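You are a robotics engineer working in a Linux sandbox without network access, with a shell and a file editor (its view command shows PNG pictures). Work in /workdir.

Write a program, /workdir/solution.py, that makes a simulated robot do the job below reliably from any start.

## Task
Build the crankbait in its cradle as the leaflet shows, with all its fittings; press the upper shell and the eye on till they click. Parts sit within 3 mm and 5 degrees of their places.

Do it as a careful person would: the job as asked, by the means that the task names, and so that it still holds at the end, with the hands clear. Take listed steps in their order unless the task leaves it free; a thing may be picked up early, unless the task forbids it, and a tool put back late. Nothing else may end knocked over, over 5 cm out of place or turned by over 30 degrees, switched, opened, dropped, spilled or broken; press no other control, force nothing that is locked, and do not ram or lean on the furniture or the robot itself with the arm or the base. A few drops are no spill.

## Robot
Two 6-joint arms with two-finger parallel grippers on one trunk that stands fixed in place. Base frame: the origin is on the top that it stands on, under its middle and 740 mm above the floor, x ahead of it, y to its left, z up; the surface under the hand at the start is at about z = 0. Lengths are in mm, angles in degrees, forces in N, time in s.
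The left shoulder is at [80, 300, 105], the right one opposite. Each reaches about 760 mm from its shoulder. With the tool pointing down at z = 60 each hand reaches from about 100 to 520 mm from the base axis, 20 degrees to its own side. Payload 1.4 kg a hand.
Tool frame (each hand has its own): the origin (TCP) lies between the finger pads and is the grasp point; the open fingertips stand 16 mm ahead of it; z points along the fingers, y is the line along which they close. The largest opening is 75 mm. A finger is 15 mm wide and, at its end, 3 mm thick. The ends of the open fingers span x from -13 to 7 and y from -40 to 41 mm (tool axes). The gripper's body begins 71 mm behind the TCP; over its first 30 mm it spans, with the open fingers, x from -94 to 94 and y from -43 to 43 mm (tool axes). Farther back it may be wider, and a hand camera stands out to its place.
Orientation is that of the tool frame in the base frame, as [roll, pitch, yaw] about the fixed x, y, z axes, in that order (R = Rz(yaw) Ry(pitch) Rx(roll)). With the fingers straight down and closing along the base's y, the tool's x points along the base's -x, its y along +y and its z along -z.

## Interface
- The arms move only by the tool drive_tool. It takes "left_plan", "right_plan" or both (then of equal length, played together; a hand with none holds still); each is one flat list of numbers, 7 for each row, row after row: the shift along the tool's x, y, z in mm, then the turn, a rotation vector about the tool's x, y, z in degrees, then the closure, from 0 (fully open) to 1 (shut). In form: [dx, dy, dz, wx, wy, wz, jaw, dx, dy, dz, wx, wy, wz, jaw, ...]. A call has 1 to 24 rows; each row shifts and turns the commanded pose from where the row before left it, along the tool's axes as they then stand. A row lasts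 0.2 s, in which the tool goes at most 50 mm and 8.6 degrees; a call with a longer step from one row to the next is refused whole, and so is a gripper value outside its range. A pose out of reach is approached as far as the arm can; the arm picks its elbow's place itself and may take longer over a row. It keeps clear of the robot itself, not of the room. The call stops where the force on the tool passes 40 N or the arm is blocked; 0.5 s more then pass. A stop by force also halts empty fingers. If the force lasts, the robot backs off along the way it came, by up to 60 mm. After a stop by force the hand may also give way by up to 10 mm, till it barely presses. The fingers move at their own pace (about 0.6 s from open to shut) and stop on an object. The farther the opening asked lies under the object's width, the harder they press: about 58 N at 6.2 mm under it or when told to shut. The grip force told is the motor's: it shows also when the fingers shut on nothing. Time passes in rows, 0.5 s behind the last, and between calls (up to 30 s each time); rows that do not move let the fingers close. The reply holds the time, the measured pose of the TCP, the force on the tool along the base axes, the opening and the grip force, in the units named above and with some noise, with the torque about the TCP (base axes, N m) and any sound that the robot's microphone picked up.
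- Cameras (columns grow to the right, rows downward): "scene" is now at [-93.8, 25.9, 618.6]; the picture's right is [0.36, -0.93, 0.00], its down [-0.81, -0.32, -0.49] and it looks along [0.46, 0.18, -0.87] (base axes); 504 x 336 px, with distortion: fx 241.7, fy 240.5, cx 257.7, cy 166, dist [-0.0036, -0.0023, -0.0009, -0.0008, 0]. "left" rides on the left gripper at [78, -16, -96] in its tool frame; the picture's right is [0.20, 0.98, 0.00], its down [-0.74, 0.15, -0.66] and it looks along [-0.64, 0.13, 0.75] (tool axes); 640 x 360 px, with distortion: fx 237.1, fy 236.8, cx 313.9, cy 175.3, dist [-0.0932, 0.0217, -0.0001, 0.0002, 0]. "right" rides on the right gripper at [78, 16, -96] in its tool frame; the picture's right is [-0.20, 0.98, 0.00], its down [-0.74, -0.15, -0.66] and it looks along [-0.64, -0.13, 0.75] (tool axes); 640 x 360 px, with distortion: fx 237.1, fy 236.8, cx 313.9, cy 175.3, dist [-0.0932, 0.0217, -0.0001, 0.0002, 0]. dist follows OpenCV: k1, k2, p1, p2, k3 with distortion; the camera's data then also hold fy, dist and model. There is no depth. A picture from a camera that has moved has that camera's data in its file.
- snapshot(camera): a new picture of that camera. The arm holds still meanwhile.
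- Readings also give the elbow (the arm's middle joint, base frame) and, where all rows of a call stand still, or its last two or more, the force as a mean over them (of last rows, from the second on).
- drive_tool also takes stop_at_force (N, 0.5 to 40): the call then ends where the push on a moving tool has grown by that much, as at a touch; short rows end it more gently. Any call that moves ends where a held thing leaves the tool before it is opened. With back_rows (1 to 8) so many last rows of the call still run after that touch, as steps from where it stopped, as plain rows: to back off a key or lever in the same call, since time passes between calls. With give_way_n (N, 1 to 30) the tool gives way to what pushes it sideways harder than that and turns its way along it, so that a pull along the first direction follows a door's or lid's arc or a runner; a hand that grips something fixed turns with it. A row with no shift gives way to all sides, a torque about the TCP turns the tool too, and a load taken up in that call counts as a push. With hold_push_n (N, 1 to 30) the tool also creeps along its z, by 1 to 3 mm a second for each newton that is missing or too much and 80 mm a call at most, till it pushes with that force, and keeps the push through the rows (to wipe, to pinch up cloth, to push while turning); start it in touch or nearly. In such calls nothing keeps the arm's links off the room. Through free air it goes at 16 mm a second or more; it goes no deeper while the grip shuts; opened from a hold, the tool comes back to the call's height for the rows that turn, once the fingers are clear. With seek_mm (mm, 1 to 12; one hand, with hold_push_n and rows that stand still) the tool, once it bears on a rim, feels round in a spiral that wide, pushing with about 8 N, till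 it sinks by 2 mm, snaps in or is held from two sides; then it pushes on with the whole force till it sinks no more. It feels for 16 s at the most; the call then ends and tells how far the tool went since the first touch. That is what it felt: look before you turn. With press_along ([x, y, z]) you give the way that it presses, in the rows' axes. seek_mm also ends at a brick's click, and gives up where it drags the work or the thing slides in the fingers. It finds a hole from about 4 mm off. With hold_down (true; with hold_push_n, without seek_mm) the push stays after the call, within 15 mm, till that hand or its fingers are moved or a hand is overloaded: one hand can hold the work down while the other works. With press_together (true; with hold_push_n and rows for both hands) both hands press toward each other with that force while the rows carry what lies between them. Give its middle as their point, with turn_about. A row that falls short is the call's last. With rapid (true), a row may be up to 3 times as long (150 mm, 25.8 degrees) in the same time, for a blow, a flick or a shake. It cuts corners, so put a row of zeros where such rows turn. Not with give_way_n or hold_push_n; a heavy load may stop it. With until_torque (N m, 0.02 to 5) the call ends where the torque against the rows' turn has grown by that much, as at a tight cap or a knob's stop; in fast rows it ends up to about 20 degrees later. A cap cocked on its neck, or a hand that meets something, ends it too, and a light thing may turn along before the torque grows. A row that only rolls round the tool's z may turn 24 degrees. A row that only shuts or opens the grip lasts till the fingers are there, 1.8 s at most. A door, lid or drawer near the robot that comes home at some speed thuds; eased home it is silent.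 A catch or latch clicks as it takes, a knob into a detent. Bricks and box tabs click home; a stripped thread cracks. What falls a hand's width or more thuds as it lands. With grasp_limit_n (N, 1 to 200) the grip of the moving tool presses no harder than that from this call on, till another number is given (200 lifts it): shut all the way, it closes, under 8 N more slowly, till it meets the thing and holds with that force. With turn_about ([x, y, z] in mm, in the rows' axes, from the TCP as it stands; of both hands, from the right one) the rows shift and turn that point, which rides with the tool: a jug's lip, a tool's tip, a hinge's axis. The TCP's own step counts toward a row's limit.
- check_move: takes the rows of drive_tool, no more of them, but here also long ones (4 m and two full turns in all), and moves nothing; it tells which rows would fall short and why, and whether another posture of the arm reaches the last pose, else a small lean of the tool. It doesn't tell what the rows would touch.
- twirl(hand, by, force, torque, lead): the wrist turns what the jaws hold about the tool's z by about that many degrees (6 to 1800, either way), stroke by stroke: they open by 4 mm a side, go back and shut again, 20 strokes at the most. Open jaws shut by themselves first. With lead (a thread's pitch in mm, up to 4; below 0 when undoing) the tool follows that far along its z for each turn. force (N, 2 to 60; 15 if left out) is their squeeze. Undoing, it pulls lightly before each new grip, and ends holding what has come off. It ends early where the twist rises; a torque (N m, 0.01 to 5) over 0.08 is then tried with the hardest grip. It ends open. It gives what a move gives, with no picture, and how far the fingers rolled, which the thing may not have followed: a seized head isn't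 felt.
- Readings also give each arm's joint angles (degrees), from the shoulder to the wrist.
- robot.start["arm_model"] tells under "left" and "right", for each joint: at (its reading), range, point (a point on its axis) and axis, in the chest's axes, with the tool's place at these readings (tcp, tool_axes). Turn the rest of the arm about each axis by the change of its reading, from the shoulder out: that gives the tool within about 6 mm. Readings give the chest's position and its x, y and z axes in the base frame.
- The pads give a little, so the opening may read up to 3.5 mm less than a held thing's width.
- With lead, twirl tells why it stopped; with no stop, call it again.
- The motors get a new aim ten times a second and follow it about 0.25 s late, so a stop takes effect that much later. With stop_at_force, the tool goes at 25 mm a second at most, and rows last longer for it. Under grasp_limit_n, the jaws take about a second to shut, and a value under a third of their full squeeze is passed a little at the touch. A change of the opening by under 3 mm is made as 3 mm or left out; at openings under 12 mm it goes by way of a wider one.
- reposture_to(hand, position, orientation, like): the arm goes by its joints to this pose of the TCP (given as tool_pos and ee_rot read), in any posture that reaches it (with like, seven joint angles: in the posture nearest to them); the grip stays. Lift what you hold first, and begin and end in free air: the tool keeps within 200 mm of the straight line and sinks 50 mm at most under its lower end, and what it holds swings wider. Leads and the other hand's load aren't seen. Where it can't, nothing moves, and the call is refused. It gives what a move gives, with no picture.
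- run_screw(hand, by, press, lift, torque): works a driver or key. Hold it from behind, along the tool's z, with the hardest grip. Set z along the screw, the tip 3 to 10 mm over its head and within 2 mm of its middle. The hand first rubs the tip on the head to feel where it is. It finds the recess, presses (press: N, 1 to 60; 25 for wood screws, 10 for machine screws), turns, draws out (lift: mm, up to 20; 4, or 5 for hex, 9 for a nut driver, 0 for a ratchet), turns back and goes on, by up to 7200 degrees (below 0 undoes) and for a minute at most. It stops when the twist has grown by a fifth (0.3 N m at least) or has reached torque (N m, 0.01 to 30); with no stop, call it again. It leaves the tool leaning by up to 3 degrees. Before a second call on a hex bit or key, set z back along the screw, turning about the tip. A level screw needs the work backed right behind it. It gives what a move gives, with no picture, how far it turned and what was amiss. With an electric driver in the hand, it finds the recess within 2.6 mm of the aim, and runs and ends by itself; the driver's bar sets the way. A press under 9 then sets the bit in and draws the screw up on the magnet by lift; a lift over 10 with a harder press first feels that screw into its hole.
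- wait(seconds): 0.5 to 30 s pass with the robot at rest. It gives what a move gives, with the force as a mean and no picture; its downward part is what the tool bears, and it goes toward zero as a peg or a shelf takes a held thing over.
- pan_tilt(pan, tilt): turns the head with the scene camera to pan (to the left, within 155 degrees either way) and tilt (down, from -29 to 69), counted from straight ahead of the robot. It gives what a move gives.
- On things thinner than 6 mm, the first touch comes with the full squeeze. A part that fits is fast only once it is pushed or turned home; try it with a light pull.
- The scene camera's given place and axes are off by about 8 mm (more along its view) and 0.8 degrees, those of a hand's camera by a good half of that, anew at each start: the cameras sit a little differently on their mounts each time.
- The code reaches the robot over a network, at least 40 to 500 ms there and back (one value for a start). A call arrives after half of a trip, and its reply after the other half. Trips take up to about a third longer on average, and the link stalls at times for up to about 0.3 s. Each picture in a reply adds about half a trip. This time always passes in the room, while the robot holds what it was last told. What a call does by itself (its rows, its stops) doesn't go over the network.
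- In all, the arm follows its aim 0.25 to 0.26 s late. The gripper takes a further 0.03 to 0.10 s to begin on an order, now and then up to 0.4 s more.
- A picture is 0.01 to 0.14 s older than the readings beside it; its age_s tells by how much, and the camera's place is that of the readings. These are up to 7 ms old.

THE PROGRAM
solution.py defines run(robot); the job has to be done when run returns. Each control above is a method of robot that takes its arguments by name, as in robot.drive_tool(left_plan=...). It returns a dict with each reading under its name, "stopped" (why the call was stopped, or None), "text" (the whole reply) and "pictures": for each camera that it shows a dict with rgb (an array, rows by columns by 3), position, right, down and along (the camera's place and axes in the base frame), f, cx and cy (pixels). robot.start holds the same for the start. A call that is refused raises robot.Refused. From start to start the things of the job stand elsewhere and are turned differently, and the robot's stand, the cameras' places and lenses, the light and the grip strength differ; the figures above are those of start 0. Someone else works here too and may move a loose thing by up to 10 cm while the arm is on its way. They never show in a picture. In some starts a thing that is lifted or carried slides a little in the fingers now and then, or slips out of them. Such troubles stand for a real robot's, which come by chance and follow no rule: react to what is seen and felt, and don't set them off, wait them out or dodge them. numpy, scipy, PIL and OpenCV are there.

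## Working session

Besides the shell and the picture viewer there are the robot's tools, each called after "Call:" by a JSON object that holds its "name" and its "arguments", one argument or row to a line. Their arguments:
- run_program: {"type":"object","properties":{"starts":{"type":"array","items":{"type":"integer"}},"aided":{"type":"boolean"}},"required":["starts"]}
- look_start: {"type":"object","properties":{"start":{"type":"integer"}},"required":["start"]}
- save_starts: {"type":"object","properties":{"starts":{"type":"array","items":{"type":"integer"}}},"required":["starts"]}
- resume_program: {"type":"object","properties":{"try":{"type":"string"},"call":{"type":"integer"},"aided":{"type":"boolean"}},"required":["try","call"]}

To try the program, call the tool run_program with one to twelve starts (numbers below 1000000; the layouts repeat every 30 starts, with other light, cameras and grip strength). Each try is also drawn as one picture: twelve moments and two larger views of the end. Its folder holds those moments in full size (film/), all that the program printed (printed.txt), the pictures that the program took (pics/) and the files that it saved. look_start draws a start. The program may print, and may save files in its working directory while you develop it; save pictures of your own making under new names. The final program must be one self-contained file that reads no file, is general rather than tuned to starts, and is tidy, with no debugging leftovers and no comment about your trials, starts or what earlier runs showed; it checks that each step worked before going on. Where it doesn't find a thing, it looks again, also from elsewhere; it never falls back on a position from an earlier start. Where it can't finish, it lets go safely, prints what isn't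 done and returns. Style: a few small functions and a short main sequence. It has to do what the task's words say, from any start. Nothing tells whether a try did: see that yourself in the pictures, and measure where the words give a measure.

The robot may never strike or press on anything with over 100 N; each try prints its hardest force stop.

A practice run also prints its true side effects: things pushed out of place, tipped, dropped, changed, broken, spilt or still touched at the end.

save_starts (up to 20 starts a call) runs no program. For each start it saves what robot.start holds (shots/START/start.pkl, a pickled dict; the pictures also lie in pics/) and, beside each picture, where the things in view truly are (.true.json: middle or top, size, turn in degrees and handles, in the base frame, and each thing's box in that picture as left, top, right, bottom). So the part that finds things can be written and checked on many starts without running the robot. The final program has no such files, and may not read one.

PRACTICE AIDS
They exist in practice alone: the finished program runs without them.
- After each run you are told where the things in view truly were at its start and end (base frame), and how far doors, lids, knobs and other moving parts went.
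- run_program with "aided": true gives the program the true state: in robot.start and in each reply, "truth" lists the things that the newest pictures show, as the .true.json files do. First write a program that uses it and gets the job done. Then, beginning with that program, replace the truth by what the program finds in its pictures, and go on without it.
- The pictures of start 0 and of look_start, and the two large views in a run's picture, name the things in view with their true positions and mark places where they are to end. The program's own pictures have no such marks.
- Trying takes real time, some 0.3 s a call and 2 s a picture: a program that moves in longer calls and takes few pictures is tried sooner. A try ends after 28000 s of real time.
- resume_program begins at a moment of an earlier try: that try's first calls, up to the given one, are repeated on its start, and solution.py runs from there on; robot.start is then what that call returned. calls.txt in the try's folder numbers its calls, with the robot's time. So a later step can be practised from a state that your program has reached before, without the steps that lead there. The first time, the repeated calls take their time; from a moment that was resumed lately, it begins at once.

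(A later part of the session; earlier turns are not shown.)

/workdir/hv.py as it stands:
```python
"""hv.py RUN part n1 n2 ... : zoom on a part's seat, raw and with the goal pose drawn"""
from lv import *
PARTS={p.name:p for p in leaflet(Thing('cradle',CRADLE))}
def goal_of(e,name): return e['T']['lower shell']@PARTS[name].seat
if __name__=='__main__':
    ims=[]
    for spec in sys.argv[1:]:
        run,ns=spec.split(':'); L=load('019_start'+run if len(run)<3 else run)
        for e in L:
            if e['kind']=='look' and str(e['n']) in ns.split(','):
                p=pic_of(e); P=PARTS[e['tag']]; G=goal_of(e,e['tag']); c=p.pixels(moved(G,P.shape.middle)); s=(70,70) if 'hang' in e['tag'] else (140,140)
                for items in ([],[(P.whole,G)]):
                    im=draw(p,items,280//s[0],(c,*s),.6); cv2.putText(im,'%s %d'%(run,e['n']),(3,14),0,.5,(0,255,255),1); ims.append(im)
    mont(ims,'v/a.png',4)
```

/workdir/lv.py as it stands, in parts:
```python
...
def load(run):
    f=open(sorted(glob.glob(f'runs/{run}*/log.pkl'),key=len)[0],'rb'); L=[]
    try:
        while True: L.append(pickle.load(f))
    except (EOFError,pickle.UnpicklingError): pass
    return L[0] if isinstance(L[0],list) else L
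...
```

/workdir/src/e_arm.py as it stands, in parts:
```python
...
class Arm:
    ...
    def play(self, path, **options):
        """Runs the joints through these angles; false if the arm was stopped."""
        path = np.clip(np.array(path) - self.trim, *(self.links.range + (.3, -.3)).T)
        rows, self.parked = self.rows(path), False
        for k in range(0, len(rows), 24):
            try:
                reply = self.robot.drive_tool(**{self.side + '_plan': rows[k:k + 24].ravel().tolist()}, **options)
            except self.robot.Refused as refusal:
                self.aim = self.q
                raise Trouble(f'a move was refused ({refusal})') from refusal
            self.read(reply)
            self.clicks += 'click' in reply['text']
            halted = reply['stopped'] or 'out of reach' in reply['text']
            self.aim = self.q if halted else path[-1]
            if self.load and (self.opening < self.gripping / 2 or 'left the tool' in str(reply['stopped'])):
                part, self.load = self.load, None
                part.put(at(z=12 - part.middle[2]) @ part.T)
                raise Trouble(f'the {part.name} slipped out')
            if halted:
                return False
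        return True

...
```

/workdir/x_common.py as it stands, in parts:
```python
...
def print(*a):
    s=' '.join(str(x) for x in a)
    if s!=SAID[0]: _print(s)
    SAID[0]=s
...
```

View /workdir/runs/021_start17/film.png

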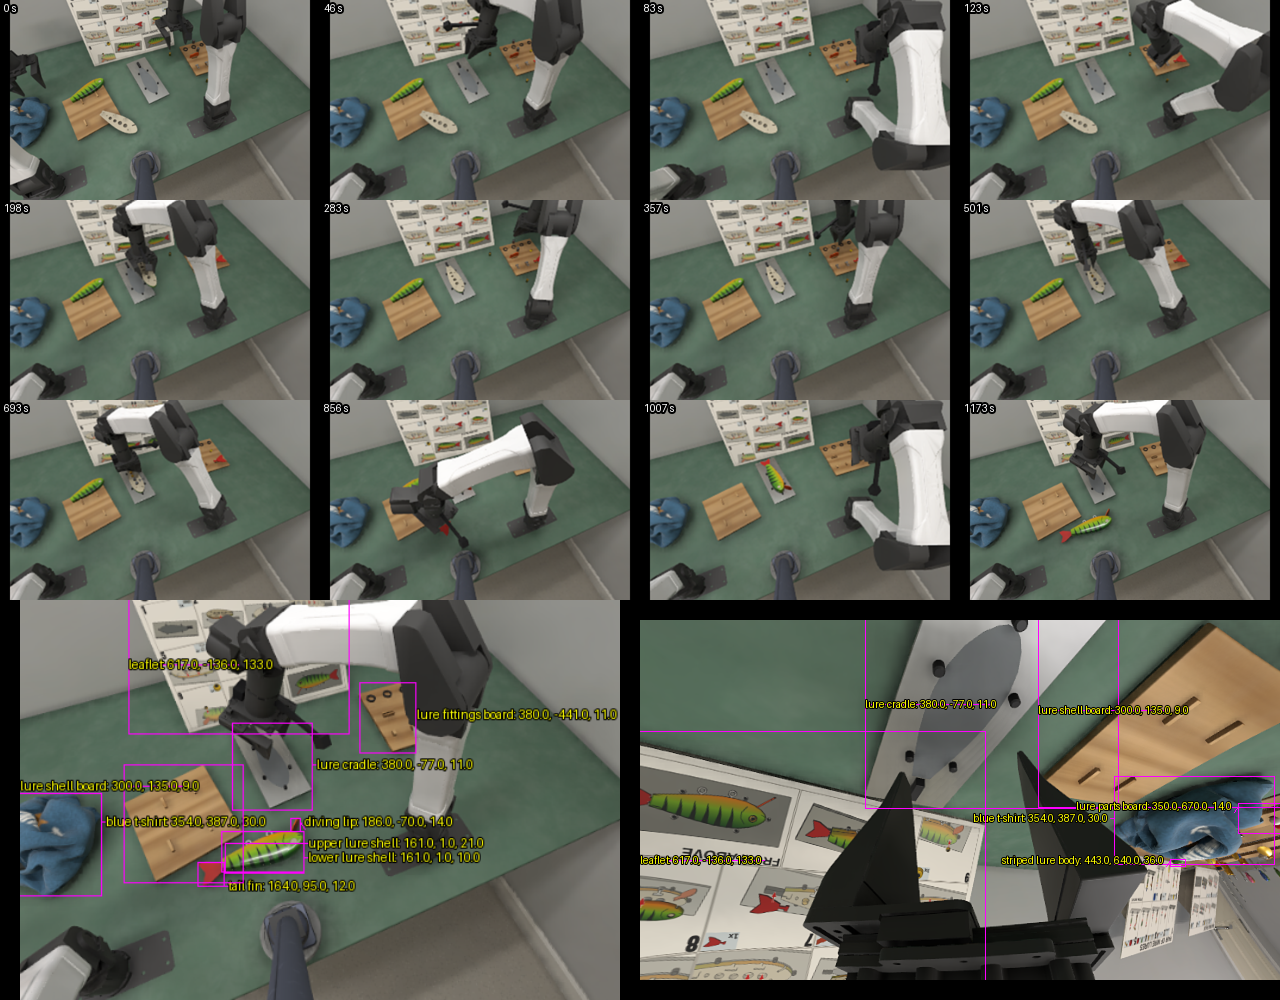

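```bash
cd /workdir && python3 - <<'E' | cut -c1-900 | head -30
from lv import *
L=load('021_start17')
for e in L:
    if e['kind']=='drive_tool' and e['n'] in(466,467,468): print(e['n'],e['r']['text'].replace('\n',' | ')[:900],[k for k in e['r']] if e['n']==467 else '')
E
python3 lv.py 021_start9 263 470 | cut -c1-200 | grep -v "view<\|refit" | head -80
```

```text
466 clock: 1035.9 | left_tool_pos: [180.3, 344.7, 205.1] | left_ee_rot: [179.6, 30.7, -160.3] | left_contact_force: [0.0, 1.0, 0.0] | left_moment: [0.02, 0.01, -0.03] | left_opening: 64.9 | left_grasp_force: 0.0 | left_joint angles: [-19.9, -44.7, 0.0, 114.4, 79.6, 90.3, -0.2] | left_elbow: [-96.1, 243.9, 293.1] | right_tool_pos: [369.7, -94.5, 57.4] | right_ee_rot: [177.8, -5.7, -65.3] | right_contact_force: [-0.6, -0.3, -0.3] | right_moment: [0.05, 0.02, 0.02] | right_opening: 0.0 | right_grasp_force: 40.8 | right_joint angles: [42.2, 29.0, 0.0, 84.7, 70.0, 94.7, -72.3] | right_elbow: [170.0, -201.2, 336.0] | right joints allow a turn about the tool's z of: [200.0, -40.0] | chest position: [0.1, 0.1, 105.1] | chest axes: [[1.0, 0.0, 0.0], [0.0, 1.0, 0.0], [0.0, 0.0, 1.0]] | head pan, tilt: [-23.7, 60.1] 
467 clock: 1041.5 | left_tool_pos: [180.3, 344.6, 205.0] | left_ee_rot: [179.6, 30.7, -160.2] | left_contact_force: [-0.3, 0.9, 0.3] | left_moment: [0.02, -0.01, -0.02] | left_opening: 64.9 | left_grasp_force: 0.0 | left_joint angles: [-19.9, -44.7, 0.0, 114.4, 79.6, 90.3, -0.2] | left_elbow: [-96.1, 243.9, 293.1] | right_tool_pos: [370.1, -94.9, 56.2] | right_ee_rot: [177.9, -5.6, -65.4] | right_contact_force: [0.1, 0.2, -1.3] | right_moment: [0.01, 0.03, 0.0] | right_opening: 0.0 | right_grasp_force: 40.2 | right_joint angles: [42.1, 29.0, 0.0, 85.0, 69.7, 94.7, -72.3] | right_elbow: [170.0, -201.2, 336.0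] | right joints allow a turn about the tool's z of: [200.0, -40.0] | chest position: [0.1, 0.1, 105.1] | chest axes: [[1.0, 0.0, 0.0], [0.0, 1.0, 0.0], [0.0, 0.0, 1.0]] | head pan, tilt: [-23.7, 60.1] | heard: snap ['stopped', 'text', 'clock', 'left_tool_pos', 'left_ee_rot', 'left_con
468 clock: 1043.8 | left_tool_pos: [180.2, 344.6, 205.0] | left_ee_rot: [179.6, 30.7, -160.2] | left_contact_force: [-0.1, -0.1, 0.1] | left_moment: [0.02, 0.01, 0.0] | left_opening: 64.9 | left_grasp_force: 0.0 | left_joint angles: [-19.9, -44.7, 0.0, 114.4, 79.6, 90.3, -0.2] | left_elbow: [-96.1, 243.1, 293.0] | right_tool_pos: [370.0, -94.8, 91.6] | right_ee_rot: [177.8, -5.6, -65.2] | right_contact_force: [-2.2, -1.8, -2.9] | right_moment: [0.04, 0.01, -0.01] | right_opening: 0.0 | right_grasp_force: 40.6 | right_joint angles: [42.1, 28.1, 0.0, 78.3, 77.4, 94.7, -72.4] | right_elbow: [166.9, -203.0, 338.0] | right joints allow a turn about the tool's z of: [200.0, -40.0] | chest position: [0.1, 0.1, 105.1] | chest axes: [[1.0, 0.0, 0.0], [0.0, 1.0, 0.0], [0.0, 0.0, 1.0]] | head pan, tilt: [-23.7, 60.1] 
  >> seated True
#271 hanger 2 pick<fetch<advance r tip [ 238.9 -210.9   20.3] o10.9 F0.9 cbl 
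#273 hanger 2 track<pick<fetch r tip [ 240.2 -210.2   57.6] o10.9 F-0.1 cbl fit [ 260.3 -202.3   62.4] y-68.8 t7.9 s0.50 n74 true [244, -208, 61] y-72 t3
#275 hanger 2 track<set_down<g r tip [208.5  -4.2  21. ] o10.9 F-0.6 cl fit [186.3  -2.7  18.3] y85.9 t13.2 s0.89 n71 true [190, -4, 21] y87 t15
#277 hanger 2 track<set_down<g r tip [210.2   1.6   6.5] o10.9 F0.7 cl fit [187.6   1.4   5.1] y90.2 t9.2 s0.85 n67 true [192, 1, 8] y91 t10
  >> set_down 
#298 hanger 2 pick<fetch<advance l tip [212.2   1.1   2.9] o10.9 F0.6 cbl 
#300 hanger 2 track<pick<fetch l tip [212.4   0.8  39.3] o10.9 F0.9 cbl fit [189.8  -0.6  33.9] y93.3 t6.0 s0.90 n58 true [193, 1, 38] y92 t1
#303 hanger 2 track<hover<insert l tip [273.3  36.6  61.9] o10.9 F-0.6 cbl fit [293.5  48.7  59.4] y-59.4 t3.6 s0.78 n59 true [277, 43, 62] y-60 t7
#305 hanger 2 watch<line_up<hook_in l tip [275.2  38.4  35.5] o10.9 F0.7 cl 
#307 hanger 2 watch<line_up<hook_in l tip [272.8  37.2  37. ] o10.9 F-0.8 cl 
#309 hanger 2 watch<hook_in<g l tip [289.   28.6  25.8] o10.9 F0.2 cbl 
  >> hook_in False [14.5  8.   2.3] q [37. 25. 97. 61. 78. 68.]
#313 hanger 2 track<hover<insert l tip [278.7  36.1  61.8] o10.9 F-0.4 cbl fit [298.5  49.5  61.6] y-56.4 t13.3 s0.73 n58 true [283, 43, 62] y-57 t6
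#315 hanger 2 watch<line_up<hook_in l tip [272.3  38.3  36.8] o10.9 F0.1 cl 
#317 hanger 2 watch<line_up<hook_in l tip [273.1  37.3  36.2] o10.9 F-0.8 cl 
#319 hanger 2 watch<hook_in<g l tip [275.4  36.9  23.1] o10.9 F-0.4 cbl 
  >> hook_in True [ 0.3  1.1 -1. ] q [37. 27. 96. 65. 76. 66.]
  >> seated True
#338 lip pick<fetch<advance r tip [ 301.6 -142.3   28.4] o1.6 F-0.1 b 
#340 lip track<pick<fetch r tip [ 301.5 -142.4   64.4] o1.6 F0.0 b fit [ 298.2 -131.3   61.8] y-73.0 t0.7 s0.90 n49 true [298, -155, 62] y-73 t4
#343 lip track<hover<insert r tip [241.5 117.8  66.6] o1.6 F-1.7 c fit [252.8 115.1  63.2] y166.7 t3.4 s0.89 n49 true [224, 120, 64] y166 t4
#345 lip track<watch<line_up r tip [238.7 117.4  39.6] o1.6 F-1.5 c fit [245.5 117.9  35.8] y169.7 t17.4 s0.68 n39 true [221, 120, 37] y168 t11
#347 lip track<watch<line_up r tip [239.3 117.5  41.6] o1.6 F0.4 c fit [244.3 118.4  34.5] y174.0 t33.4 s0.75 n21 true [221, 120, 39] y168 t11
#349 lip track<watch<hook_in r tip [242.1 116.2  30. ] o1.6 F1.6 c fit [248.  115.4  22.9] y167.7 t24.2 s0.80 n20 true [224, 119, 27] y167 t0
  >> hook_in False [ 5.9  1.5 -1.1] q [ 77.  43.  67.  72. 105. -91.]
#353 lip track<hover<insert r tip [248.  114.3  70.7] o1.6 F0.7 cl fit [260.1 111.6  71.7] y167.1 t24.0 s0.82 n49 true [232, 116, 64] y167 t24
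#355 lip track<watch<line_up r tip [236.5 116.5  43.2] o1.6 F-0.7 c fit [241.8 117.6  35. ] y174.1 t29.6 s0.72 n18 true [218, 119, 41] y169 t11
#357 lip track<watch<line_up r tip [238.2 115.1  42.1] o1.6 F-1.5 c fit [244.8 116.   37.7] y170.4 t17.7 s0.71 n39 true [220, 118, 40] y169 t11
#359 lip track<watch<line_up r tip [239.1 116.6  44.8] o1.6 F-0.3 c fit [244.7 117.8  36.9] y174.4 t30.3 s0.60 n19 true [221, 119, 43] y169 t12
#361 lip track<watch<line_up r tip [239.7 116.6  43.4] o1.6 F0.1 c fit [245.2 117.8  35. ] y174.4 t29.7 s0.66 n18 true [221, 119, 41] y169 t12
#363 lip track<watch<hook_in r tip [242.3 115.9  33.5] o1.6 F1.7 c fit [248.  115.4  25.4] y169.0 t23.5 s0.74 n18 true [224, 118, 30] y168 t0
  >> hook_in False [-1.1  0.7  5.7] q [ 77.  41.  69.  71. 105. -92.]
#367 lip track<hover<insert r tip [242.4 117.5  63.9] o1.6 F0.9 c fit [252.7 115.6  62.4] y168.5 t9.4 s0.74 n47 true [224, 120, 61] y168 t1
#369 lip track<watch<line_up r tip [241.5 115.8  42.3] o1.6 F-0.4 c fit [248.2 116.7  38.1] y170.4 t17.6 s0.71 n39 true [223, 118, 40] y169 t11
#371 lip track<watch<line_up r tip [244.1 113.8  42.7] o1.6 F-1.0 c fit [251.3 114.1  39.7] y168.9 t12.1 s0.74 n40 true [226, 116, 39] y168 t7
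#373 lip track<watch<hook_in r tip [248.6  98.9  37.6] o1.6 F4.2 c fit [252.8  97.9  31.8] y162.8 t31.2 s0.73 n26 true [230, 101, 33] y168 t10
  >> hook_in False [-6.1 15.2 10.3] q [ 78.  46.  64.  80. 112. -89.]
#377 lip track<set_down<g r tip [187.6   1.2  33.3] o1.6 F0.9 cl fit [196.7  -4.   32.5] y151.0 t16.8 s0.83 n47 true [170, 6, 29] y150 t8
#379 lip track<set_down<g r tip [180.4   6.2  23.9] o1.6 F0.3 cl fit [186.2   3.   16.1] y150.3 t26.3 s0.83 n42 true [162, 12, 23] y150 t10
  >> set_down 
  >> seated True
#401 lip pick<fetch<advance r tip [177.1   4.8  15.8] o1.6 F-0.1 cl 
#403 lip track<pick<fetch r tip [177.5   6.9  50.8] o1.6 F-0.4 cl fit [187.7   1.   48.8] y149.5 t2.0 s0.97 n49 true [160, 13, 49] y150 t1
#405 lip track<hover<insert r tip [238.1 119.3  66.1] o1.6 F-1.6 c fit [249.6 116.8  64.2] y167.8 t1.2 s0.87 n49 true [219, 122, 64] y168 t1
#407 lip track<watch<line_up r tip [241.4 115.8  39.6] o1.6 F-1.0 c fit [247.1 116.1  33.9] y173.0 t28.5 s0.76 n17 true [223, 118, 38] y168 t11
#409 lip track<watch<line_up r tip [241.3 116.5  40. ] o1.6 F-0.7 c fit [248.1 116.1  34.8] y172.0 t25.8 s0.89 n41 true [223, 119, 39] y168 t11
#411 lip track<watch<line_up r tip [243.3 114.7  39.7] o1.6 F-0.9 c fit [248.1 115.1  35.8] y172.3 t23.7 s0.70 n18 true [226, 118, 35] y164 t20
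#413 lip track<watch<line_up r tip [244.4 117.3  43.7] o1.6 F0.1 cl fit [249.7 117.   42.2] y168.6 t12.8 s0.70 n21 true [229, 121, 36] y159 t36
#415 lip track<watch<hook_in r tip [250.  114.4  39.6] o1.6 F2.4 cl fit [260.6 111.7  37. ] y167.2 t9.6 s0.49 n52 true [235, 116, 31] y166 t39
  >> hook_in False [-2.5  0.5 13.4] q [ 86.  51.  70.  72. 139. -76.]
#419 lip track<hover<insert r tip [255.5 106.1  53.4] o1.6 F2.7 cl fit [265.7 103.3  50.8] y166.5 t11.4 s0.46 n56 true [240, 107, 45] y169 t39
#423 lip track<watch<line_up r tip [255.5 102.7  52.4] o1.6 F9.5 cl fit [266.  100.2  51.1] y168.7 t11.7 s0.49 n51 true [241, 106, 44] y160 t39
#427 lip track<watch<line_up r tip [240.1 111.5  37.7] o1.6 F4.1 cl fit [246.9 110.5  35.4] y168.8 t14.3 s0.49 n27 true [224, 115, 30] y160 t34
#431 lip track<watch<line_up r tip [240.4 113.5  37.4] o1.6 F6.4 cl fit [247.4 112.5  35.7] y168.5 t14.9 s0.43 n28 true [225, 117, 30] y160 t34
#435 lip track<watch<line_up r tip [240.7 114.4  37.4] o1.6 F5.5 cl fit [245.2 114.3  35. ] y168.6 t15.3 s0.66 n17 true [225, 118, 30] y160 t33
#437 lip track<watch<hook_in r tip [253.4 115.1  39. ] o1.6 F11.3 cl fit [258.9 114.2  37.7] y166.2 t1.4 s0.65 n18 true [238, 117, 31] y165 t38
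  >> hook_in False [-4.4  0.8 13. ] q [ 85.  51.  69.  72. 139. -76.]
#441 lip track<hover<insert r tip [271.3 105.2  56. ] o1.6 F0.3 cl fit [281.3 101.9  53.3] y163.6 t12.4 s0.43 n57 true [256, 107, 47] y164 t38
#445 lip track<watch<line_up r tip [261.2 107.8  52.6] o1.6 F5.4 cl fit [271.5 105.8  49.6] y169.9 t16.8 s0.43 n55 true [246, 111, 44] y159 t38
#448 lip track<watch<line_up r tip [244.1 114.9  37.8] o1.6 F2.1 cl fit [249.6 114.4  36.2] y168.0 t11.5 s0.63 n19 true [229, 118, 30] y160 t34
#450 lip track<watch<line_up r tip [243.7 115.   37.8] o1.6 F3.3 cl fit [247.3 115.3  35. ] y170.5 t21.5 s0.61 n19 true [228, 118, 30] y160 t35
#452 lip track<watch<line_up r tip [243.2 115.2  37.9] o1.6 F2.4 cl fit [247.7 115.1  35.6] y169.2 t15.5 s0.63 n19 true [228, 118, 30] y160 t35
#454 lip track<watch<hook_in r tip [243.6 117.3  38.5] o1.6 F6.1 cl fit [248.3 116.9  36.4] y167.9 t9.3 s0.67 n19 true [228, 120, 31] y163 t37
  >> hook_in False [ 4.4  0.6 12.5] q [ 87.  48.  74.  66. 138. -76.]
#458 lip track<set_down<g r tip [209.3  13.5  27.3] o1.6 F5.5 cl fit [218.    8.7  22.7] y153.0 t20.8 s0.47 n58 true [194, 17, 20] y152 t29
#462 lip track<set_down<g r tip [216.    3.1  27.8] o1.6 F13.5 cl fit [224.8  -1.9  23.5] y152.3 t19.4 s0.45 n58 true [201, 7, 20] y150 t31
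  >> set_down 
```

```bash
cd /workdir && python3 lv.py 021_start9 336 365 vq | head -5; python3 iv.py 021_start9 336 375 | head -40
```

```text
  >> hook_in False [ 5.9  1.5 -1.1] q [ 77.  43.  67.  72. 105. -91.]
  >> hook_in False [-1.1  0.7  5.7] q [ 77.  41.  69.  71. 105. -92.]
338 pick<fetch<advance r F-0 b  belief [272.1 -85.1   2. ] rot [ -0.  -0. 119.] | true [272. -87.   2.] y119 t4
340 track<pick<fetch r F0 b s0.90 belief [272.2 -85.1  38. ] rot [  0.   0. 119.] | true [272. -87.  38.] y119 t4
343 track<hover<insert r F-2 c s0.89 belief [-0.5 -1.  40.2] rot [-1. -0. -1.] | true [ 1.  1. 40.] y-2 t4
345 track<watch<line_up r F-2 c s0.68 belief [-1.6 -3.5 13.8] rot [-11.  -4.   0.] | true [-1. -1. 13.] y0 t11
347 track<watch<line_up r F0 c s0.75 belief [-1.4 -2.9 15.7] rot [-11.  -4.  -0.] | true [-1. -1. 15.] y0 t11
349 track<watch<hook_in r F2 c s0.80 belief [ 1.6 -1.4  3.1] rot [0. 1. 0.] | true [2. 1. 3.] y-1 t0
353 track<hover<insert r F1 cl s0.82 belief [ 2.9  2.4 42.8] rot [-0. -0. -1.] | true [ 9.  6. 40.] y-1 t24
355 track<watch<line_up r F-1 c s0.72 belief [-3.1 -3.9 16. ] rot [-11.  -4.   0.] | true [-1. -4. 17.] y1 t11
357 track<watch<line_up r F-2 c s0.71 belief [-1.1 -3.3 15. ] rot [-11.  -4.  -0.] | true [ 0. -3. 16.] y1 t11
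359 track<watch<line_up r F-0 c s0.60 belief [-1.9 -1.6 17.7] rot [-11.  -4.  -0.] | true [ 0. -2. 19.] y1 t12
361 track<watch<line_up r F0 c s0.66 belief [-1.6 -1.2 16.2] rot [-11.  -4.  -0.] | true [ 0. -2. 17.] y1 t12
363 track<watch<hook_in r F2 c s0.74 belief [1.2 0.2 5.3] rot [-0.  0.  0.] | true [3. 0. 6.] y0 t0
367 track<hover<insert r F1 c s0.74 belief [ 0.   1.3 35.6] rot [-0.  1.  0.] | true [ 1.  1. 37.] y0 t1
369 track<watch<line_up r F-0 c s0.71 belief [-0.  -0.2 15.1] rot [-11.  -4.  -0.] | true [ 2. -1. 16.] y1 t11
371 track<watch<line_up r F-1 c s0.74 belief [-0.6 -1.7 16.7] rot [-11.  -4.   0.] | true [ 5.  1. 15.] y0 t7
373 track<watch<hook_in r F4 c s0.73 belief [14.7 -6.2  9.7] rot [ 3.  1. -1.] | true [20. -4.  9.] y0 t10
```

View /workdir/v/a.png

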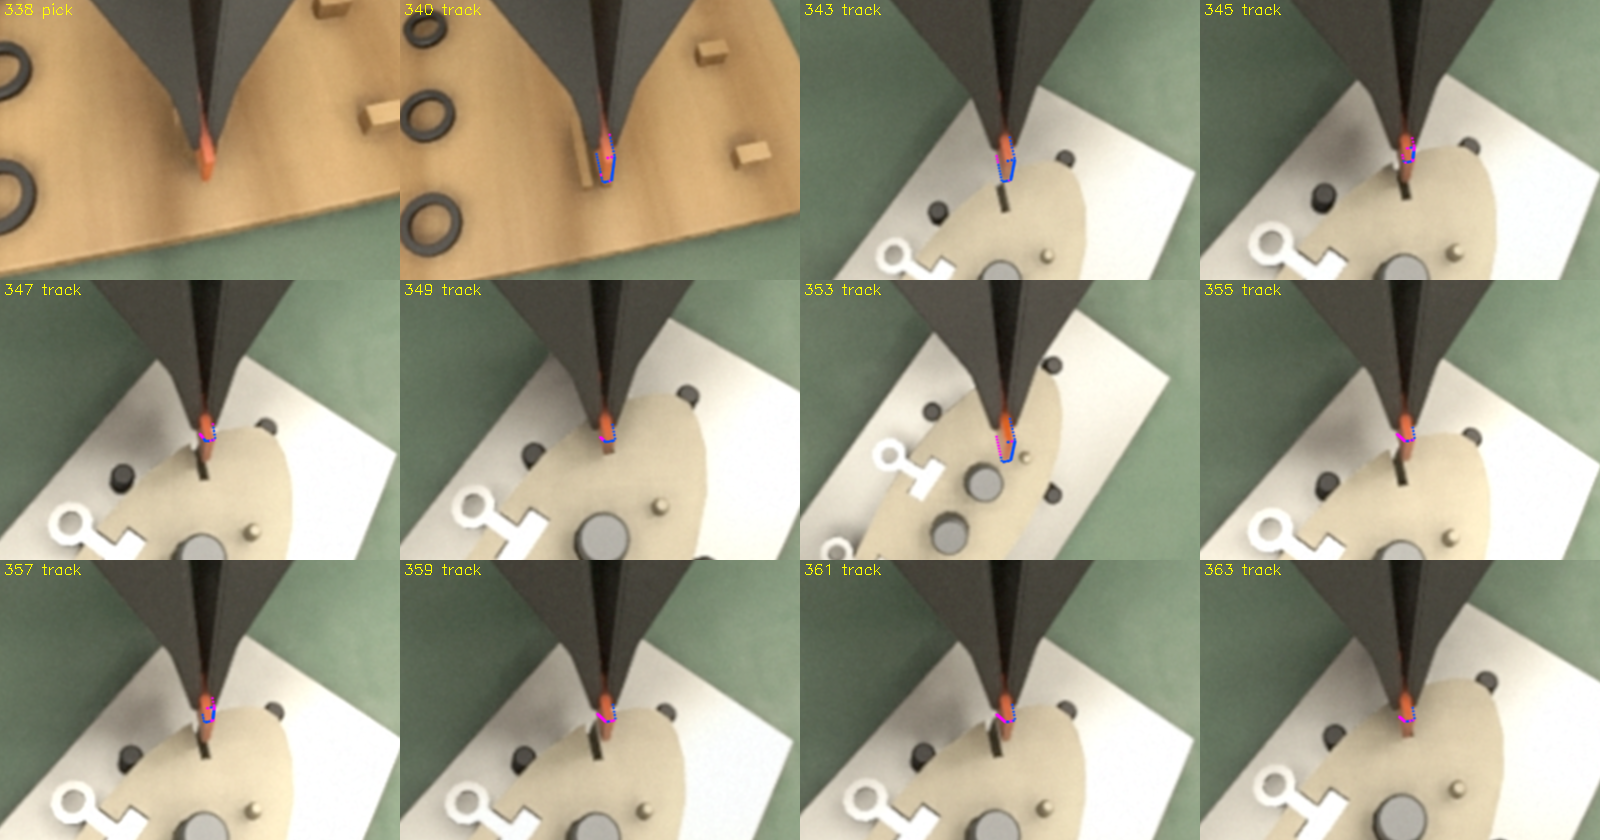

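```bash
cd /workdir; python3 iv.py 021_start9 237 327 | grep -v "view<" | cut -c1-150| head -40; python3 lv.py 021_start9 237 263 | grep ">>"; python3 lv.py 021_start9 55 100 | grep -v "view<" | cut -c1-170
```

```text
240 refit<pick<fetch r F0 cbl s1.00 belief [ 188.8 -147.3    1.3] rot [  0.   0. -16.] | true [ 188. -148.    1.] y-16 t0
242 refit<pick<fetch r F-1 cbl s0.99 belief [ 189.3 -146.9    1.3] rot [  0.  -0. -16.] | true [ 188. -148.    1.] y-16 t0
246 pick<fetch<advance r F-1 cbl  belief [ 189.6 -146.1    1.3] rot [ -0.   0. -16.] | true [ 188. -148.    2.] y-14 t5
248 track<pick<fetch r F-1 cbl s0.85 belief [ 190.3 -144.8   39.9] rot [  1.   0. -16.] | true [ 188. -146.   40.] y-14 t5
250 track<hover<insert r F-0 cbl s0.86 belief [-0.1  0.8 40.4] rot [1. 1. 0.] | true [-1.  2. 41.] y-1 t3
252 watch<line_up<hook_in r F-1 cbl  belief [-2.5 -2.5 10.3] rot [-11.   6.   0.] | true [-3. -1. 11.] y1 t12
254 watch<line_up<hook_in r F-0 cbl  belief [-1.5 -0.8  9.4] rot [-11.   6.   0.] | true [-2.  1. 10.] y1 t12
256 watch<hook_in<g r F2 cbl  belief [0.5 1.  0.1] rot [ 0. -0.  0.] | true [2. 2. 1.] y0 t4
266 refit<pick<fetch r F1 cbl s0.98 belief [ 193.  -164.5    1.3] rot [  0.   0. -16.] | true [ 192. -166.    1.] y-16 t0
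268 refit<pick<fetch r F-0 cbl s0.99 belief [ 193.2 -163.8    1.3] rot [ -0.   0. -15.] | true [ 192. -166.    1.] y-16 t0
271 pick<fetch<advance r F1 cbl  belief [ 193.3 -163.5    1.3] rot [ -0.   0. -16.] | true [ 193. -167.    2.] y-15 t3
273 track<pick<fetch r F-0 cbl s0.50 belief [ 194.3 -162.    38.7] rot [  1.   0. -16.] | true [ 193. -165.   39.] y-15 t3
275 track<set_down<g r F-1 cl s0.89 belief [ -6.8 -99.8   0.3] rot [ -3. -10. 146.] | true [ -8. -99.  -1.] y144 t15
277 track<set_down<g r F1 cl s0.85 belief [-10.7 -95.6 -13.9] rot [ -3. -11. 148.] | true [-11. -95. -14.] y148 t10
291 refit<pick<fetch l F1 cbl s1.00 belief [-10.9 -93.3 -21. ] rot [  0.   0. 149.] | true [-11. -94. -21.] y148 t0
293 refit<pick<fetch l F-1 cbl s1.00 belief [-10.8 -94.  -21. ] rot [ -0.  -0. 149.] | true [-11. -94. -21.] y148 t0
298 pick<fetch<advance l F1 cbl  belief [-10.8 -94.1 -21. ] rot [  0.   0. 149.] | true [-10. -94. -21.] y149 t1
300 track<pick<fetch l F1 cbl s0.90 belief [ -9.4 -94.8  15.4] rot [ -0.   0. 149.] | true [-10. -94.  16.] y149 t1
303 track<hover<insert l F-1 cbl s0.78 belief [-0.2 -1.  38.1] rot [ 1. -0. -1.] | true [ 0. -1. 40.] y-3 t7
305 watch<line_up<hook_in l F1 cl  belief [-1.4  1.2  9. ] rot [-11.   6.   0.] | true [-0.  2. 11.] y-1 t8
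307 watch<line_up<hook_in l F-1 cl  belief [-1.6 -1.5 10.6] rot [-11.   6.   0.] | true [-1. -0. 13.] y-1 t8
309 watch<hook_in<g l F0 cbl  belief [14.5  8.   2.1] rot [ 1. -3.  1.] | true [16.  8.  4.] y0 t8
313 track<hover<insert l F-0 cbl s0.73 belief [ 2.8  3.3 37.8] rot [ 0. -1.  1.] | true [ 3.  4. 40.] y0 t6
315 watch<line_up<hook_in l F0 cl  belief [-2.8 -1.2 10.2] rot [-11.   6.   0.] | true [-2. -1. 12.] y-1 t9
317 watch<line_up<hook_in l F-1 cl  belief [-1.4 -1.1  9.7] rot [-11.   6.  -0.] | true [-1. -0. 11.] y-2 t9
319 watch<hook_in<g l F-0 cbl  belief [ 0.3  1.1 -1. ] rot [-0.  0.  0.] | true [1. 1. 1.] y-1 t3
  >> seated True
  >> hook_in True [0.4 1.  0.2] q [61. 36. 78. 61. 95. 30.]
  >> seated True
#62 lower shell refit<pick<fetch l tip [243.2 297.1  43.8] o65.0 F0.6  fit [242.7 297.1  13.2] y113.6 t0.1 s0.99 n469 true [236, 297, 10] y113 t0
#64 lower shell refit<pick<fetch l tip [242.1 294.4  22.5] o65.0 F-0.9  fit [242.5 296.8  13.6] y113.3 t0.3 s0.99 n427 true [236, 297, 10] y113 t0
#67 lower shell pick<fetch<advance l tip [242.  294.6   4.6] o52.5 F0.6  
#69 lower shell track<pick<fetch l tip [242.4 295.   40.4] o52.5 F-0.5  fit [241.7 296.7  49.2] y113.3 t0.2 s0.84 n378 true [235, 296, 45] y113 t0
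#71 lower shell track<hover<insert l tip [289.9  78.9  52.8] o52.5 F-0.5 cb fit [290.8  77.4  61.6] y-56.0 t0.3 s0.86 n378 true [283, 78, 57] y-56 t0
#73 lower shell track<watch<line_up l tip [289.   77.   24.1] o52.5 F0.0 cb fit [289.9  75.4  32.9] y-57.3 t0.5 s0.89 n378 true [282, 76, 28] y-58 t0
#75 lower shell track<watch<line_up l tip [291.   78.1  25.7] o52.5 F-0.2 cb fit [291.9  76.5  34.5] y-57.0 t0.4 s0.88 n378 true [284, 77, 30] y-57 t0
#77 lower shell track<watch<line_up l tip [290.1  77.4  26.3] o52.5 F-1.4 cb fit [291.   75.9  35.1] y-57.3 t0.3 s0.88 n378 true [284, 76, 30] y-58 t0
#80 lower shell track<watch<work_in l tip [291.1  76.4  20.2] o52.5 F-0.7 cb fit [291.8  75.   29.2] y-57.0 t1.9 s0.89 n376 true [284, 75, 25] y-57 t2
#82 lower shell track<watch<work_in l tip [291.   76.7  18.9] o52.5 F1.3 cb fit [291.8  75.3  28.1] y-57.0 t2.7 s0.90 n371 true [284, 75, 23] y-57 t3
  >> work_in False [ 0.6 -0.1  4.1] q [ 47.  24.  97.  62.  92. -11.]
#86 lower shell track<hover<insert l tip [291.6  77.3  52.8] o52.5 F-2.3 cb fit [292.5  75.7  62. ] y-57.0 t1.0 s0.86 n371 true [285, 75, 57] y-57 t1
#88 lower shell track<watch<line_up l tip [289.8  77.9  26.4] o52.5 F-0.8 cb fit [290.8  76.2  35.6] y-57.2 t0.2 s0.87 n371 true [283, 76, 31] y-58 t0
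#91 lower shell track<watch<work_in l tip [290.3  78.   18.6] o52.5 F0.1 cb fit [291.3  76.3  27.7] y-57.0 t0.2 s0.90 n370 true [284, 76, 23] y-57 t0
#93 lower shell track<watch<work_in l tip [290.4  78.5  15.1] o52.5 F-0.8 cb fit [291.5  76.7  24.2] y-56.8 t0.2 s0.90 n370 true [284, 77, 20] y-57 t0
  >> work_in True [-0.6  0.6  0.2] q [ 47.  26.  94.  64.  93. -10.]
  >> seated True
```

```bash
cd /workdir && python3 lv.py 021_start17 264 415 | grep ">>\|fin " | cut -c1-170; python3 iv.py 021_start17 264 415 | grep "line_up\|hook" | cut -c1-150| head -40
```

```text
  >> seated True
  >> hook_in True [0.6 0.8 0.8] q [ 37.  26.  94.  63.  90. -54.]
  >> seated True
  >> hook_in True [ 0.3  0.9 -0.4] q [ 30.  30.  86.  63.  81. -60.]
  >> seated True
  >> hook_in True [-1.5  1.2 -0.7] q [38. 23. 97. 63. 90. -8.]
  >> seated True
#354 fin refit<pick<fetch r tip [ 331.  -515.5   62.6] o55.9 F0.6 b fit [ 327.2 -457.4   22. ] y-91.2 t0.0 s0.52 n189 true [318, -490, 23] y-92 t0
#356 fin refit<pick<fetch r tip [ 327.1 -516.6   39.3] o55.9 F-0.7 b fit [ 325.7 -458.3   22. ] y-89.1 t0.0 s0.42 n162 true [318, -490, 23] y-92 t0
#359 fin view<examine<find r tip [ 330.4 -463.9   82.5] o55.9 F-1.2 b fit [ 327.2 -457.6   23.7] y-90.3 t2.6 s0.69 n216 true [318, -490, 23] y-92 t0
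#361 fin view<examine<find r tip [ 325.6 -475.2   81.2] o55.9 F-0.7 b fit [ 327.4 -457.1   21.8] y-90.7 t0.6 s0.94 n210 true [318, -490, 23] y-92 t0
#365 fin refit<pick<fetch r tip [ 327.8 -517.7   63.4] o55.9 F0.2 b fit [ 326.9 -457.9   25.5] y-89.7 t4.6 s0.67 n187 true [318, -490, 23] y-92 t0
#367 fin refit<pick<fetch r tip [ 328.9 -515.9   40.2] o55.9 F0.0 b fit [ 326.8 -457.7   26.2] y-89.7 t7.7 s0.50 n167 true [318, -490, 23] y-92 t0
#370 fin pick<fetch<advance r tip [ 325.9 -515.1   19.9] o43.3 F0.4 b 
#372 fin track<pick<fetch r tip [ 326.9 -515.4   57.5] o43.3 F1.2 b fit [ 327.7 -457.7   61. ] y-90.6 t2.6 s0.83 n101 true [318, -490, 61] y-92 t0
#375 fin track<set_down<g r tip [149.1  41.7  25.2] o43.1 F1.2  fit [190.7   0.9  21.2] y135.8 t4.0 s0.89 n99 true [171, 25, 25] y135 t7
#377 fin track<set_down<g r tip [147.6  42.3   6.9] o43.0 F-0.4  fit [190.5   1.7   6.4] y136.6 t0.9 s0.79 n99 true [170, 25, 7] y134 t5
  >> set_down 
#383 fin view<examine<find r tip [190.7   0.   50.3] o55.0 F-1.2  fit [191.9   2.7   4.5] y135.7 t7.5 s0.73 n208 true [170, 26, 1] y133 t0
#385 fin view<examine<find r tip [157.8  15.2  61.7] o55.0 F-0.7 cl fit [190.    1.9  -0.4] y135.0 t0.7 s0.98 n208 true [170, 26, 1] y133 t0
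#388 fin refit<pick<fetch r tip [149.1  35.8  40.4] o55.0 F-1.3  fit [191.    1.4  -0. ] y134.6 t0.1 s0.91 n209 true [170, 26, 1] y133 t0
#390 fin refit<pick<fetch r tip [149.9  39.5  20.8] o55.0 F0.0  fit [190.1   1.9  -0.1] y134.7 t0.3 s0.89 n209 true [170, 26, 1] y133 t0
#395 fin pick<fetch<advance r tip [150.7  42.1   2.5] o42.8 F0.0  
#397 fin track<pick<fetch r tip [150.9  42.8  39.1] o42.8 F0.9  fit [190.7   3.2  35.9] y135.5 t0.5 s0.92 n185 true [171, 27, 38] y134 t0
#399 fin track<hover<insert r tip [487.7 -59.9  66. ] o42.8 F-1.0 cl fit [432.3 -67.3  62.5] y7.7 t0.2 s0.83 n184 true [461, -67, 65] y6 t1
#401 fin track<watch<line_up r tip [490.1 -64.5  41.1] o42.8 F-0.9 cl fit [436.5 -71.6  26.8] y7.3 t12.7 s0.77 n185 true [464, -72, 35] y6 t13
#403 fin track<watch<line_up r tip [489.8 -62.1  41.9] o42.8 F0.3 c fit [436.2 -69.3  27.6] y7.3 t12.8 s0.81 n184 true [464, -69, 36] y6 t13
#405 fin track<watch<line_up r tip [488.6 -62.5  42.1] o42.8 F0.3 c fit [434.9 -69.7  28.1] y7.4 t12.4 s0.81 n185 true [463, -69, 36] y6 t13
#407 fin track<watch<hook_in r tip [487.4 -61.3  25.5] o42.8 F-1.3 cl fit [433.1 -68.3  20.8] y7.4 t0.3 s0.79 n148 true [461, -68, 24] y5 t0
  >> hook_in True [-0.5 -0.3  1. ] q [29. 43. 64. 57. 98. 27.]
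#412 fin view<seated<g r tip [457.3 -67.   89.1] o54.8 F-3.5 cl 
#414 fin view<seated<g r tip [462.3 -90.5  72.7] o54.8 F0.2 cl fit [431.8 -67.6  23. ] y6.5 t3.1 s0.85 n392 true [461, -69, 22] y5 t0
280 watch<line_up<hook_in r F-0 cl  belief [-4.4  0.3  8.4] rot [-11.   6.   0.] | true [-4.  0.  8.] y0 t12
282 watch<line_up<hook_in r F0 cl  belief [-2.2 -0.2  9.7] rot [-11.   6.  -0.] | true [-2. -0. 10.] y0 t12
284 watch<line_up<hook_in r F-1 cl  belief [-1.7 -0.2 10.1] rot [-11.   6.  -0.] | true [-2. -0. 10.] y0 t12
286 watch<hook_in<g r F1 cl  belief [0.7 0.8 0.9] rot [-0. -0.  0.] | true [2. 2. 1.] y0 t1
309 watch<line_up<hook_in r F-0 cl  belief [-3.1 -0.8 10.2] rot [-11.   6.   0.] | true [-3. -1. 11.] y-1 t12
311 watch<line_up<hook_in r F0 cl  belief [ 0.2  0.4 10.7] rot [-11.   6.  -0.] | true [ 0.  1. 11.] y-1 t12
313 watch<line_up<hook_in r F-0 cl  belief [-1.1 -0.4 10.2] rot [-11.   6.  -0.] | true [-1. -0. 11.] y-1 t12
315 watch<hook_in<g r F0 cl  belief [ 0.4  0.9 -0.3] rot [-0. -0.  0.] | true [ 1.  1. -0.] y0 t3
337 track<watch<line_up r F0 c s0.85 belief [-2.8 -1.9 15.8] rot [-11.  -4.   0.] | true [-3. -2. 16.] y1 t13
339 track<watch<line_up r F-0 c s0.83 belief [-1.9 -3.  16.3] rot [-11.  -4.  -0.] | true [-2. -3. 17.] y0 t12
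341 track<watch<line_up r F-0 c s0.85 belief [-1.1 -2.1 15.2] rot [-11.  -4.   0.] | true [-1. -2. 16.] y0 t12
343 track<watch<hook_in r F2 c s0.86 belief [ 1.9  0.2 -0.9] rot [ 0.  1. -0.] | true [ 3. -0.  0.] y0 t1
401 track<watch<line_up r F-1 cl s0.77 belief [ 1.3 -2.7 11.8] rot [ -6. -11.  -0.] | true [ 2. -2. 12.] y1 t13
403 track<watch<line_up r F0 c s0.81 belief [ 1.3 -0.3 12.6] rot [ -6. -11.   0.] | true [ 2.  1. 14.] y1 t13
405 track<watch<line_up r F0 c s0.81 belief [ 0.1 -0.5 12.8] rot [ -6. -11.   0.] | true [ 1.  1. 14.] y1 t13
407 track<watch<hook_in r F-1 cl s0.79 belief [-0.5  0.2  1.2] rot [ 0.  0. -0.] | true [-1.  2.  2.] y0 t0
```

```bash
cd /workdir && ls -la --time-style=full-iso runs/021_start9 runs/021_start17 | head -30; ls -la --time-style=full-iso runs/021_start9/pics | sed -n '4p;5p;100p;200p;$p'; ls -d --time-style=full-iso -l runs/019* | head -14; ls -la --time-style=full-iso runs/019_start0/pics | sed -n '4p;5p;100p;$p'; nproc; free -m
```

```text
runs/021_start17:
total 68440
drwxr-xr-x  4 agent agent     4096 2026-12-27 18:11:34.593657051 +0000 .
drwxr-xr-x 56 agent agent     4096 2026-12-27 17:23:42.425558063 +0000 ..
-rw-r--r--  1 agent agent    11433 1970-01-01 00:00:00.000000000 +0000 calls.txt
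drwxr-xr-x  2 agent agent     4096 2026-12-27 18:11:34.489657047 +0000 film
-rw-r--r--  1 agent agent  1400790 1970-01-01 00:00:00.000000000 +0000 film.png
-rw-r--r--  1 agent agent 68533329 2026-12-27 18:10:39.937655167 +0000 log.pkl
drwxr-xr-x  2 agent agent    20480 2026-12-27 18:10:37.798404026 +0000 pics
-rw-r--r--  1 agent agent     1027 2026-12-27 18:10:39.937655167 +0000 printed.txt
-rw-r--r--  1 agent agent    86708 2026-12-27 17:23:42.433892578 +0000 solution.py

runs/021_start9:
total 62664
drwxr-xr-x  4 agent agent     4096 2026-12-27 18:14:54.709663948 +0000 .
drwxr-xr-x 56 agent agent     4096 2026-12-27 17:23:42.425558063 +0000 ..
-rw-r--r--  1 agent agent    12029 1970-01-01 00:00:00.000000000 +0000 calls.txt
drwxr-xr-x  2 agent agent     4096 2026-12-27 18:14:54.605663944 +0000 film
-rw-r--r--  1 agent agent  1339732 1970-01-01 00:00:00.000000000 +0000 film.png
-rw-r--r--  1 agent agent 62677068 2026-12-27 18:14:05.689662258 +0000 log.pkl
drwxr-xr-x  2 agent agent    20480 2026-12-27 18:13:53.447029117 +0000 pics
-rw-r--r--  1 agent agent      374 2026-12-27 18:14:05.689662258 +0000 printed.txt
-rw-r--r--  1 agent agent    86708 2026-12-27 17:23:41.802099796 +0000 solution.py
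-rw-r--r-- 1 agent agent    275 1970-01-01 00:00:00.000000000 +0000 000_left.json
-rw-r--r-- 1 agent agent 323161 1970-01-01 00:00:00.000000000 +0000 000_left.png
-rw-r--r-- 1 agent agent    273 1970-01-01 00:00:00.000000000 +0000 131_right.json
-rw-r--r-- 1 agent agent    274 1970-01-01 00:00:00.000000000 +0000 270_right.json
-rw-r--r-- 1 agent agent 316789 1970-01-01 00:00:00.000000000 +0000 600_left.png
drwxr-xr-x 4 agent agent 4096 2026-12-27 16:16:13.781418530 +0000 runs/019_start0
drwxr-xr-x 4 agent agent 4096 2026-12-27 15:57:52.469380574 +0000 runs/019_start1
drwxr-xr-x 4 agent agent 4096 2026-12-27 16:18:56.317424131 +0000 runs/019_start13
drwxr-xr-x 4 agent agent 4096 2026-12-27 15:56:04.393376849 +0000 runs/019_start15
drwxr-xr-x 4 agent agent 4096 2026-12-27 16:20:24.081427156 +0000 runs/019_start17
drwxr-xr-x 4 agent agent 4096 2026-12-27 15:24:04.861310693 +0000 runs/019_start2
drwxr-xr-x 4 agent agent 4096 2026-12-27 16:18:51.609423969 +0000 runs/019_start21
drwxr-xr-x 4 agent agent 4096 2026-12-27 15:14:29.321290858 +0000 runs/019_start29
drwxr-xr-x 4 agent agent 4096 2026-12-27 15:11:55.721285564 +0000 runs/019_start3
drwxr-xr-x 4 agent agent 4096 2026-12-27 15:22:30.245307432 +0000 runs/019_start5
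drwxr-xr-x 4 agent agent 4096 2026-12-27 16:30:59.125449042 +0000 runs/019_start7
drwxr-xr-x 4 agent agent 4096 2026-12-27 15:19:16.425300753 +0000 runs/019_start9
-rw-r--r-- 1 agent agent    274 1970-01-01 00:00:00.000000000 +0000 000_left.json
-rw-r--r-- 1 agent agent 377761 1970-01-01 00:00:00.000000000 +0000 000_left.png
-rw-r--r-- 1 agent agent    273 1970-01-01 00:00:00.000000000 +0000 131_left.json
-rw-r--r-- 1 agent agent 326687 1970-01-01 00:00:00.000000000 +0000 577_right.png
2
               total        used        free      shared  buff/cache   available
Mem:            3984         376        3344          13         491        3608
Swap:              0           0           0
```

```bash
cd /workdir && cat rp.py; cat q7.py; cat chk.py; head -5 runs/021_start9/calls.txt; cat runs/021_start9/pics/131_right.json
```

```text
"""rp.py RUN ncalls : replays a log through the current source, with a profile"""
import sys,json,cProfile,pstats,resource,time
from dev import *
exec(open('src/z_main.py').read())
class End(Exception): pass
class Replay:
    class Refused(Exception): pass
    def __init__(s,run,cap):
        s.dir='runs/'+run; s.cap=cap; s.files=sorted(glob.glob(s.dir+'/pics/*.json'),key=lambda f:int(f.split('/')[-1].split('_')[0]))[3:]; s.n=0; s.start=pickle.load(open('shots/%d/start.pkl'%int(run.split('start')[1]),'rb'))
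        s.calls=[(e['kind'],e['r']) for e in pickle.load(open(s.dir+'/log.pkl','rb')) if e['kind']!='look']
    def next(s,kind):
        if s.n>=s.cap or s.calls[s.n][0]!=kind: raise End('at %d wanted %s'%(s.n,kind))
        s.n+=1; return s.calls[s.n-1][1]
    def drive_tool(s,**k): return s.next('drive_tool')
    def snapshot(s,camera):
        s.next('snapshot'); f=s.files.pop(0)[:-5]; d=json.load(open(f+'.json')); d['rgb']=cv2.imread(f+'.png')[...,::-1].copy()
        if s.n%20<2: print(s.n,'rss',resource.getrusage(0).ru_maxrss//1024,'cpu %.0f'%time.process_time())
        return {'pictures':{camera:d}}
if __name__=='__main__':
    _l=leaflet
    _i=install
    def install(b,p):
        if not p.slug: _i(b,p)
    pr=cProfile.Profile(); R=Replay(sys.argv[1],int(sys.argv[2]))
    try: pr.runcall(run,R)
    except End as e: print(e)
    print('rss',resource.getrusage(0).ru_maxrss//1024); import io; o=io.StringIO(); pstats.Stats(pr,stream=o).sort_stats('cumtime').print_stats(38); print('\n'.join(l[:9]+l[9:18]+l[27:36]+l[45:].replace('/workdir/src/','')[:50] for l in o.getvalue().split('\n')[6:]))
from iv import *
import dev,types
ns=types.SimpleNamespace; np.set_printoptions(precision=1)
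def run(tag,starts,verbose):
  R=[]
  for s in starts:
    L=[e for e in load(f'019_start{s}') if e['kind']=='look' and e['tag'].startswith(tag) and e['where'].startswith(('track','watch'))]; P=None
    for e in L:
        arm=Arm.__new__(Arm); arm.pose=lambda q,e=e: e['tool']; arm.q=0
        if e['where'].endswith('<pick'):
            P=PARTS[e['tag']]; P.offset=inv(e['tool'])@e['T'][e['tag']]
            P.grip=min(P.grips,key=lambda g: norm(unstep(P.offset@g.T)*[1,5,1,5,1,5]))
        if P is None: continue
        P.anchor=arm; arm.load=P; old=e['T'][e['tag']]; e['T'][e['tag']]=P.T; pic=pic_of(e); S=[]
        _f=dev.fit
        def fit_(*a,**k): f=_f(*a,**k); S.append(f.score); return f
        dev.fit=fit_; track(ns(look=lambda a:pic),arm); dev.fit=_f
        c=[x for x in e['truth'] if x['name']=='lure cradle']; t=truth_of(e,e['tag'],P.middle)
        if not t: continue
        d=np.full(3,np.nan); do=d; dy=np.nan
        if c and 'cradle' in e['seen']:
            C=at(*c[0]['centre'][:2],0,c[0]['yaw'])@at(-12,0,0); K=e['T']['cradle']@inv(C); d=P.T[:3,:3].T@(P.middle-moved(K,t['centre'])); do=P.T[:3,:3].T@(moved(old,P.whole.middle)-moved(K,t['centre'])); dy=wrap(yaw_of(P.T)-yaw_of(K)-t['yaw'])
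        R.append([*d,dy,tilt_of(P.T)-t['tilt'],*do,tilt_of(old)-t['tilt'],S[0]*10])
        if verbose and (norm(d)>verbose or abs(R[-1][4])>3.5): print(s,e['n'],e['where'][-8:],'d',d,'yaw%.1f tilt %.0f/%d'%(dy,tilt_of(P.T),t['tilt']),'s%.2f %.2f'%(S[0],max(S)),unstep(inv(PADS)@P.offset@P.grip.T@PADS))
  R=np.array(R); print(tag,len(R),'mean',np.nanmean(R,0),'\n   sd',np.nanstd(R,0))
for tag in sys.argv[2:]: run(tag,(0,2,5,7,13,17,21),float(sys.argv[1]))
"""undefined global names in solution.py"""
import builtins,dis,types
src=open('/workdir/solution.py').read(); code=compile(src,'s','exec'); g={'__name__':'s'}; exec(code,g)
def walk(c):
    for i in dis.get_instructions(c):
        if i.opname=='LOAD_GLOBAL' and i.argval not in g and not hasattr(builtins,i.argval): print('undefined',i.argval,c.co_name)
    for k in c.co_consts:
        if isinstance(k,types.CodeType): walk(k)
walk(code)
1 1.1 s drive_tool
2 1.3 s snapshot
3 2.7 s drive_tool
4 3.1 s snapshot
5 4.5 s drive_tool
{"position": [351.9, -286.8, 140.8], "right": [-0.0393, 0.9976, 0.0568], "down": [0.5573, -0.0253, 0.83], "along": [0.8294, 0.0642, -0.555], "f": 237.1, "cx": 313.9, "cy": 175.3, "fy": 236.8, "dist": [-0.0932, 0.0217, -0.0001, 0.0002, 0], "model": "radial", "age_s": 0.037}
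```

```bash
cd /workdir && python3 lv.py 021_start17 354 372 vqp | head -5; python3 - <<'E' | cut -c1-600 | head
from lv import *
L=load('021_start17')
print([e['r']['text'] for e in L if e['kind']=='snapshot'][3])
E
```

```text
taken
```

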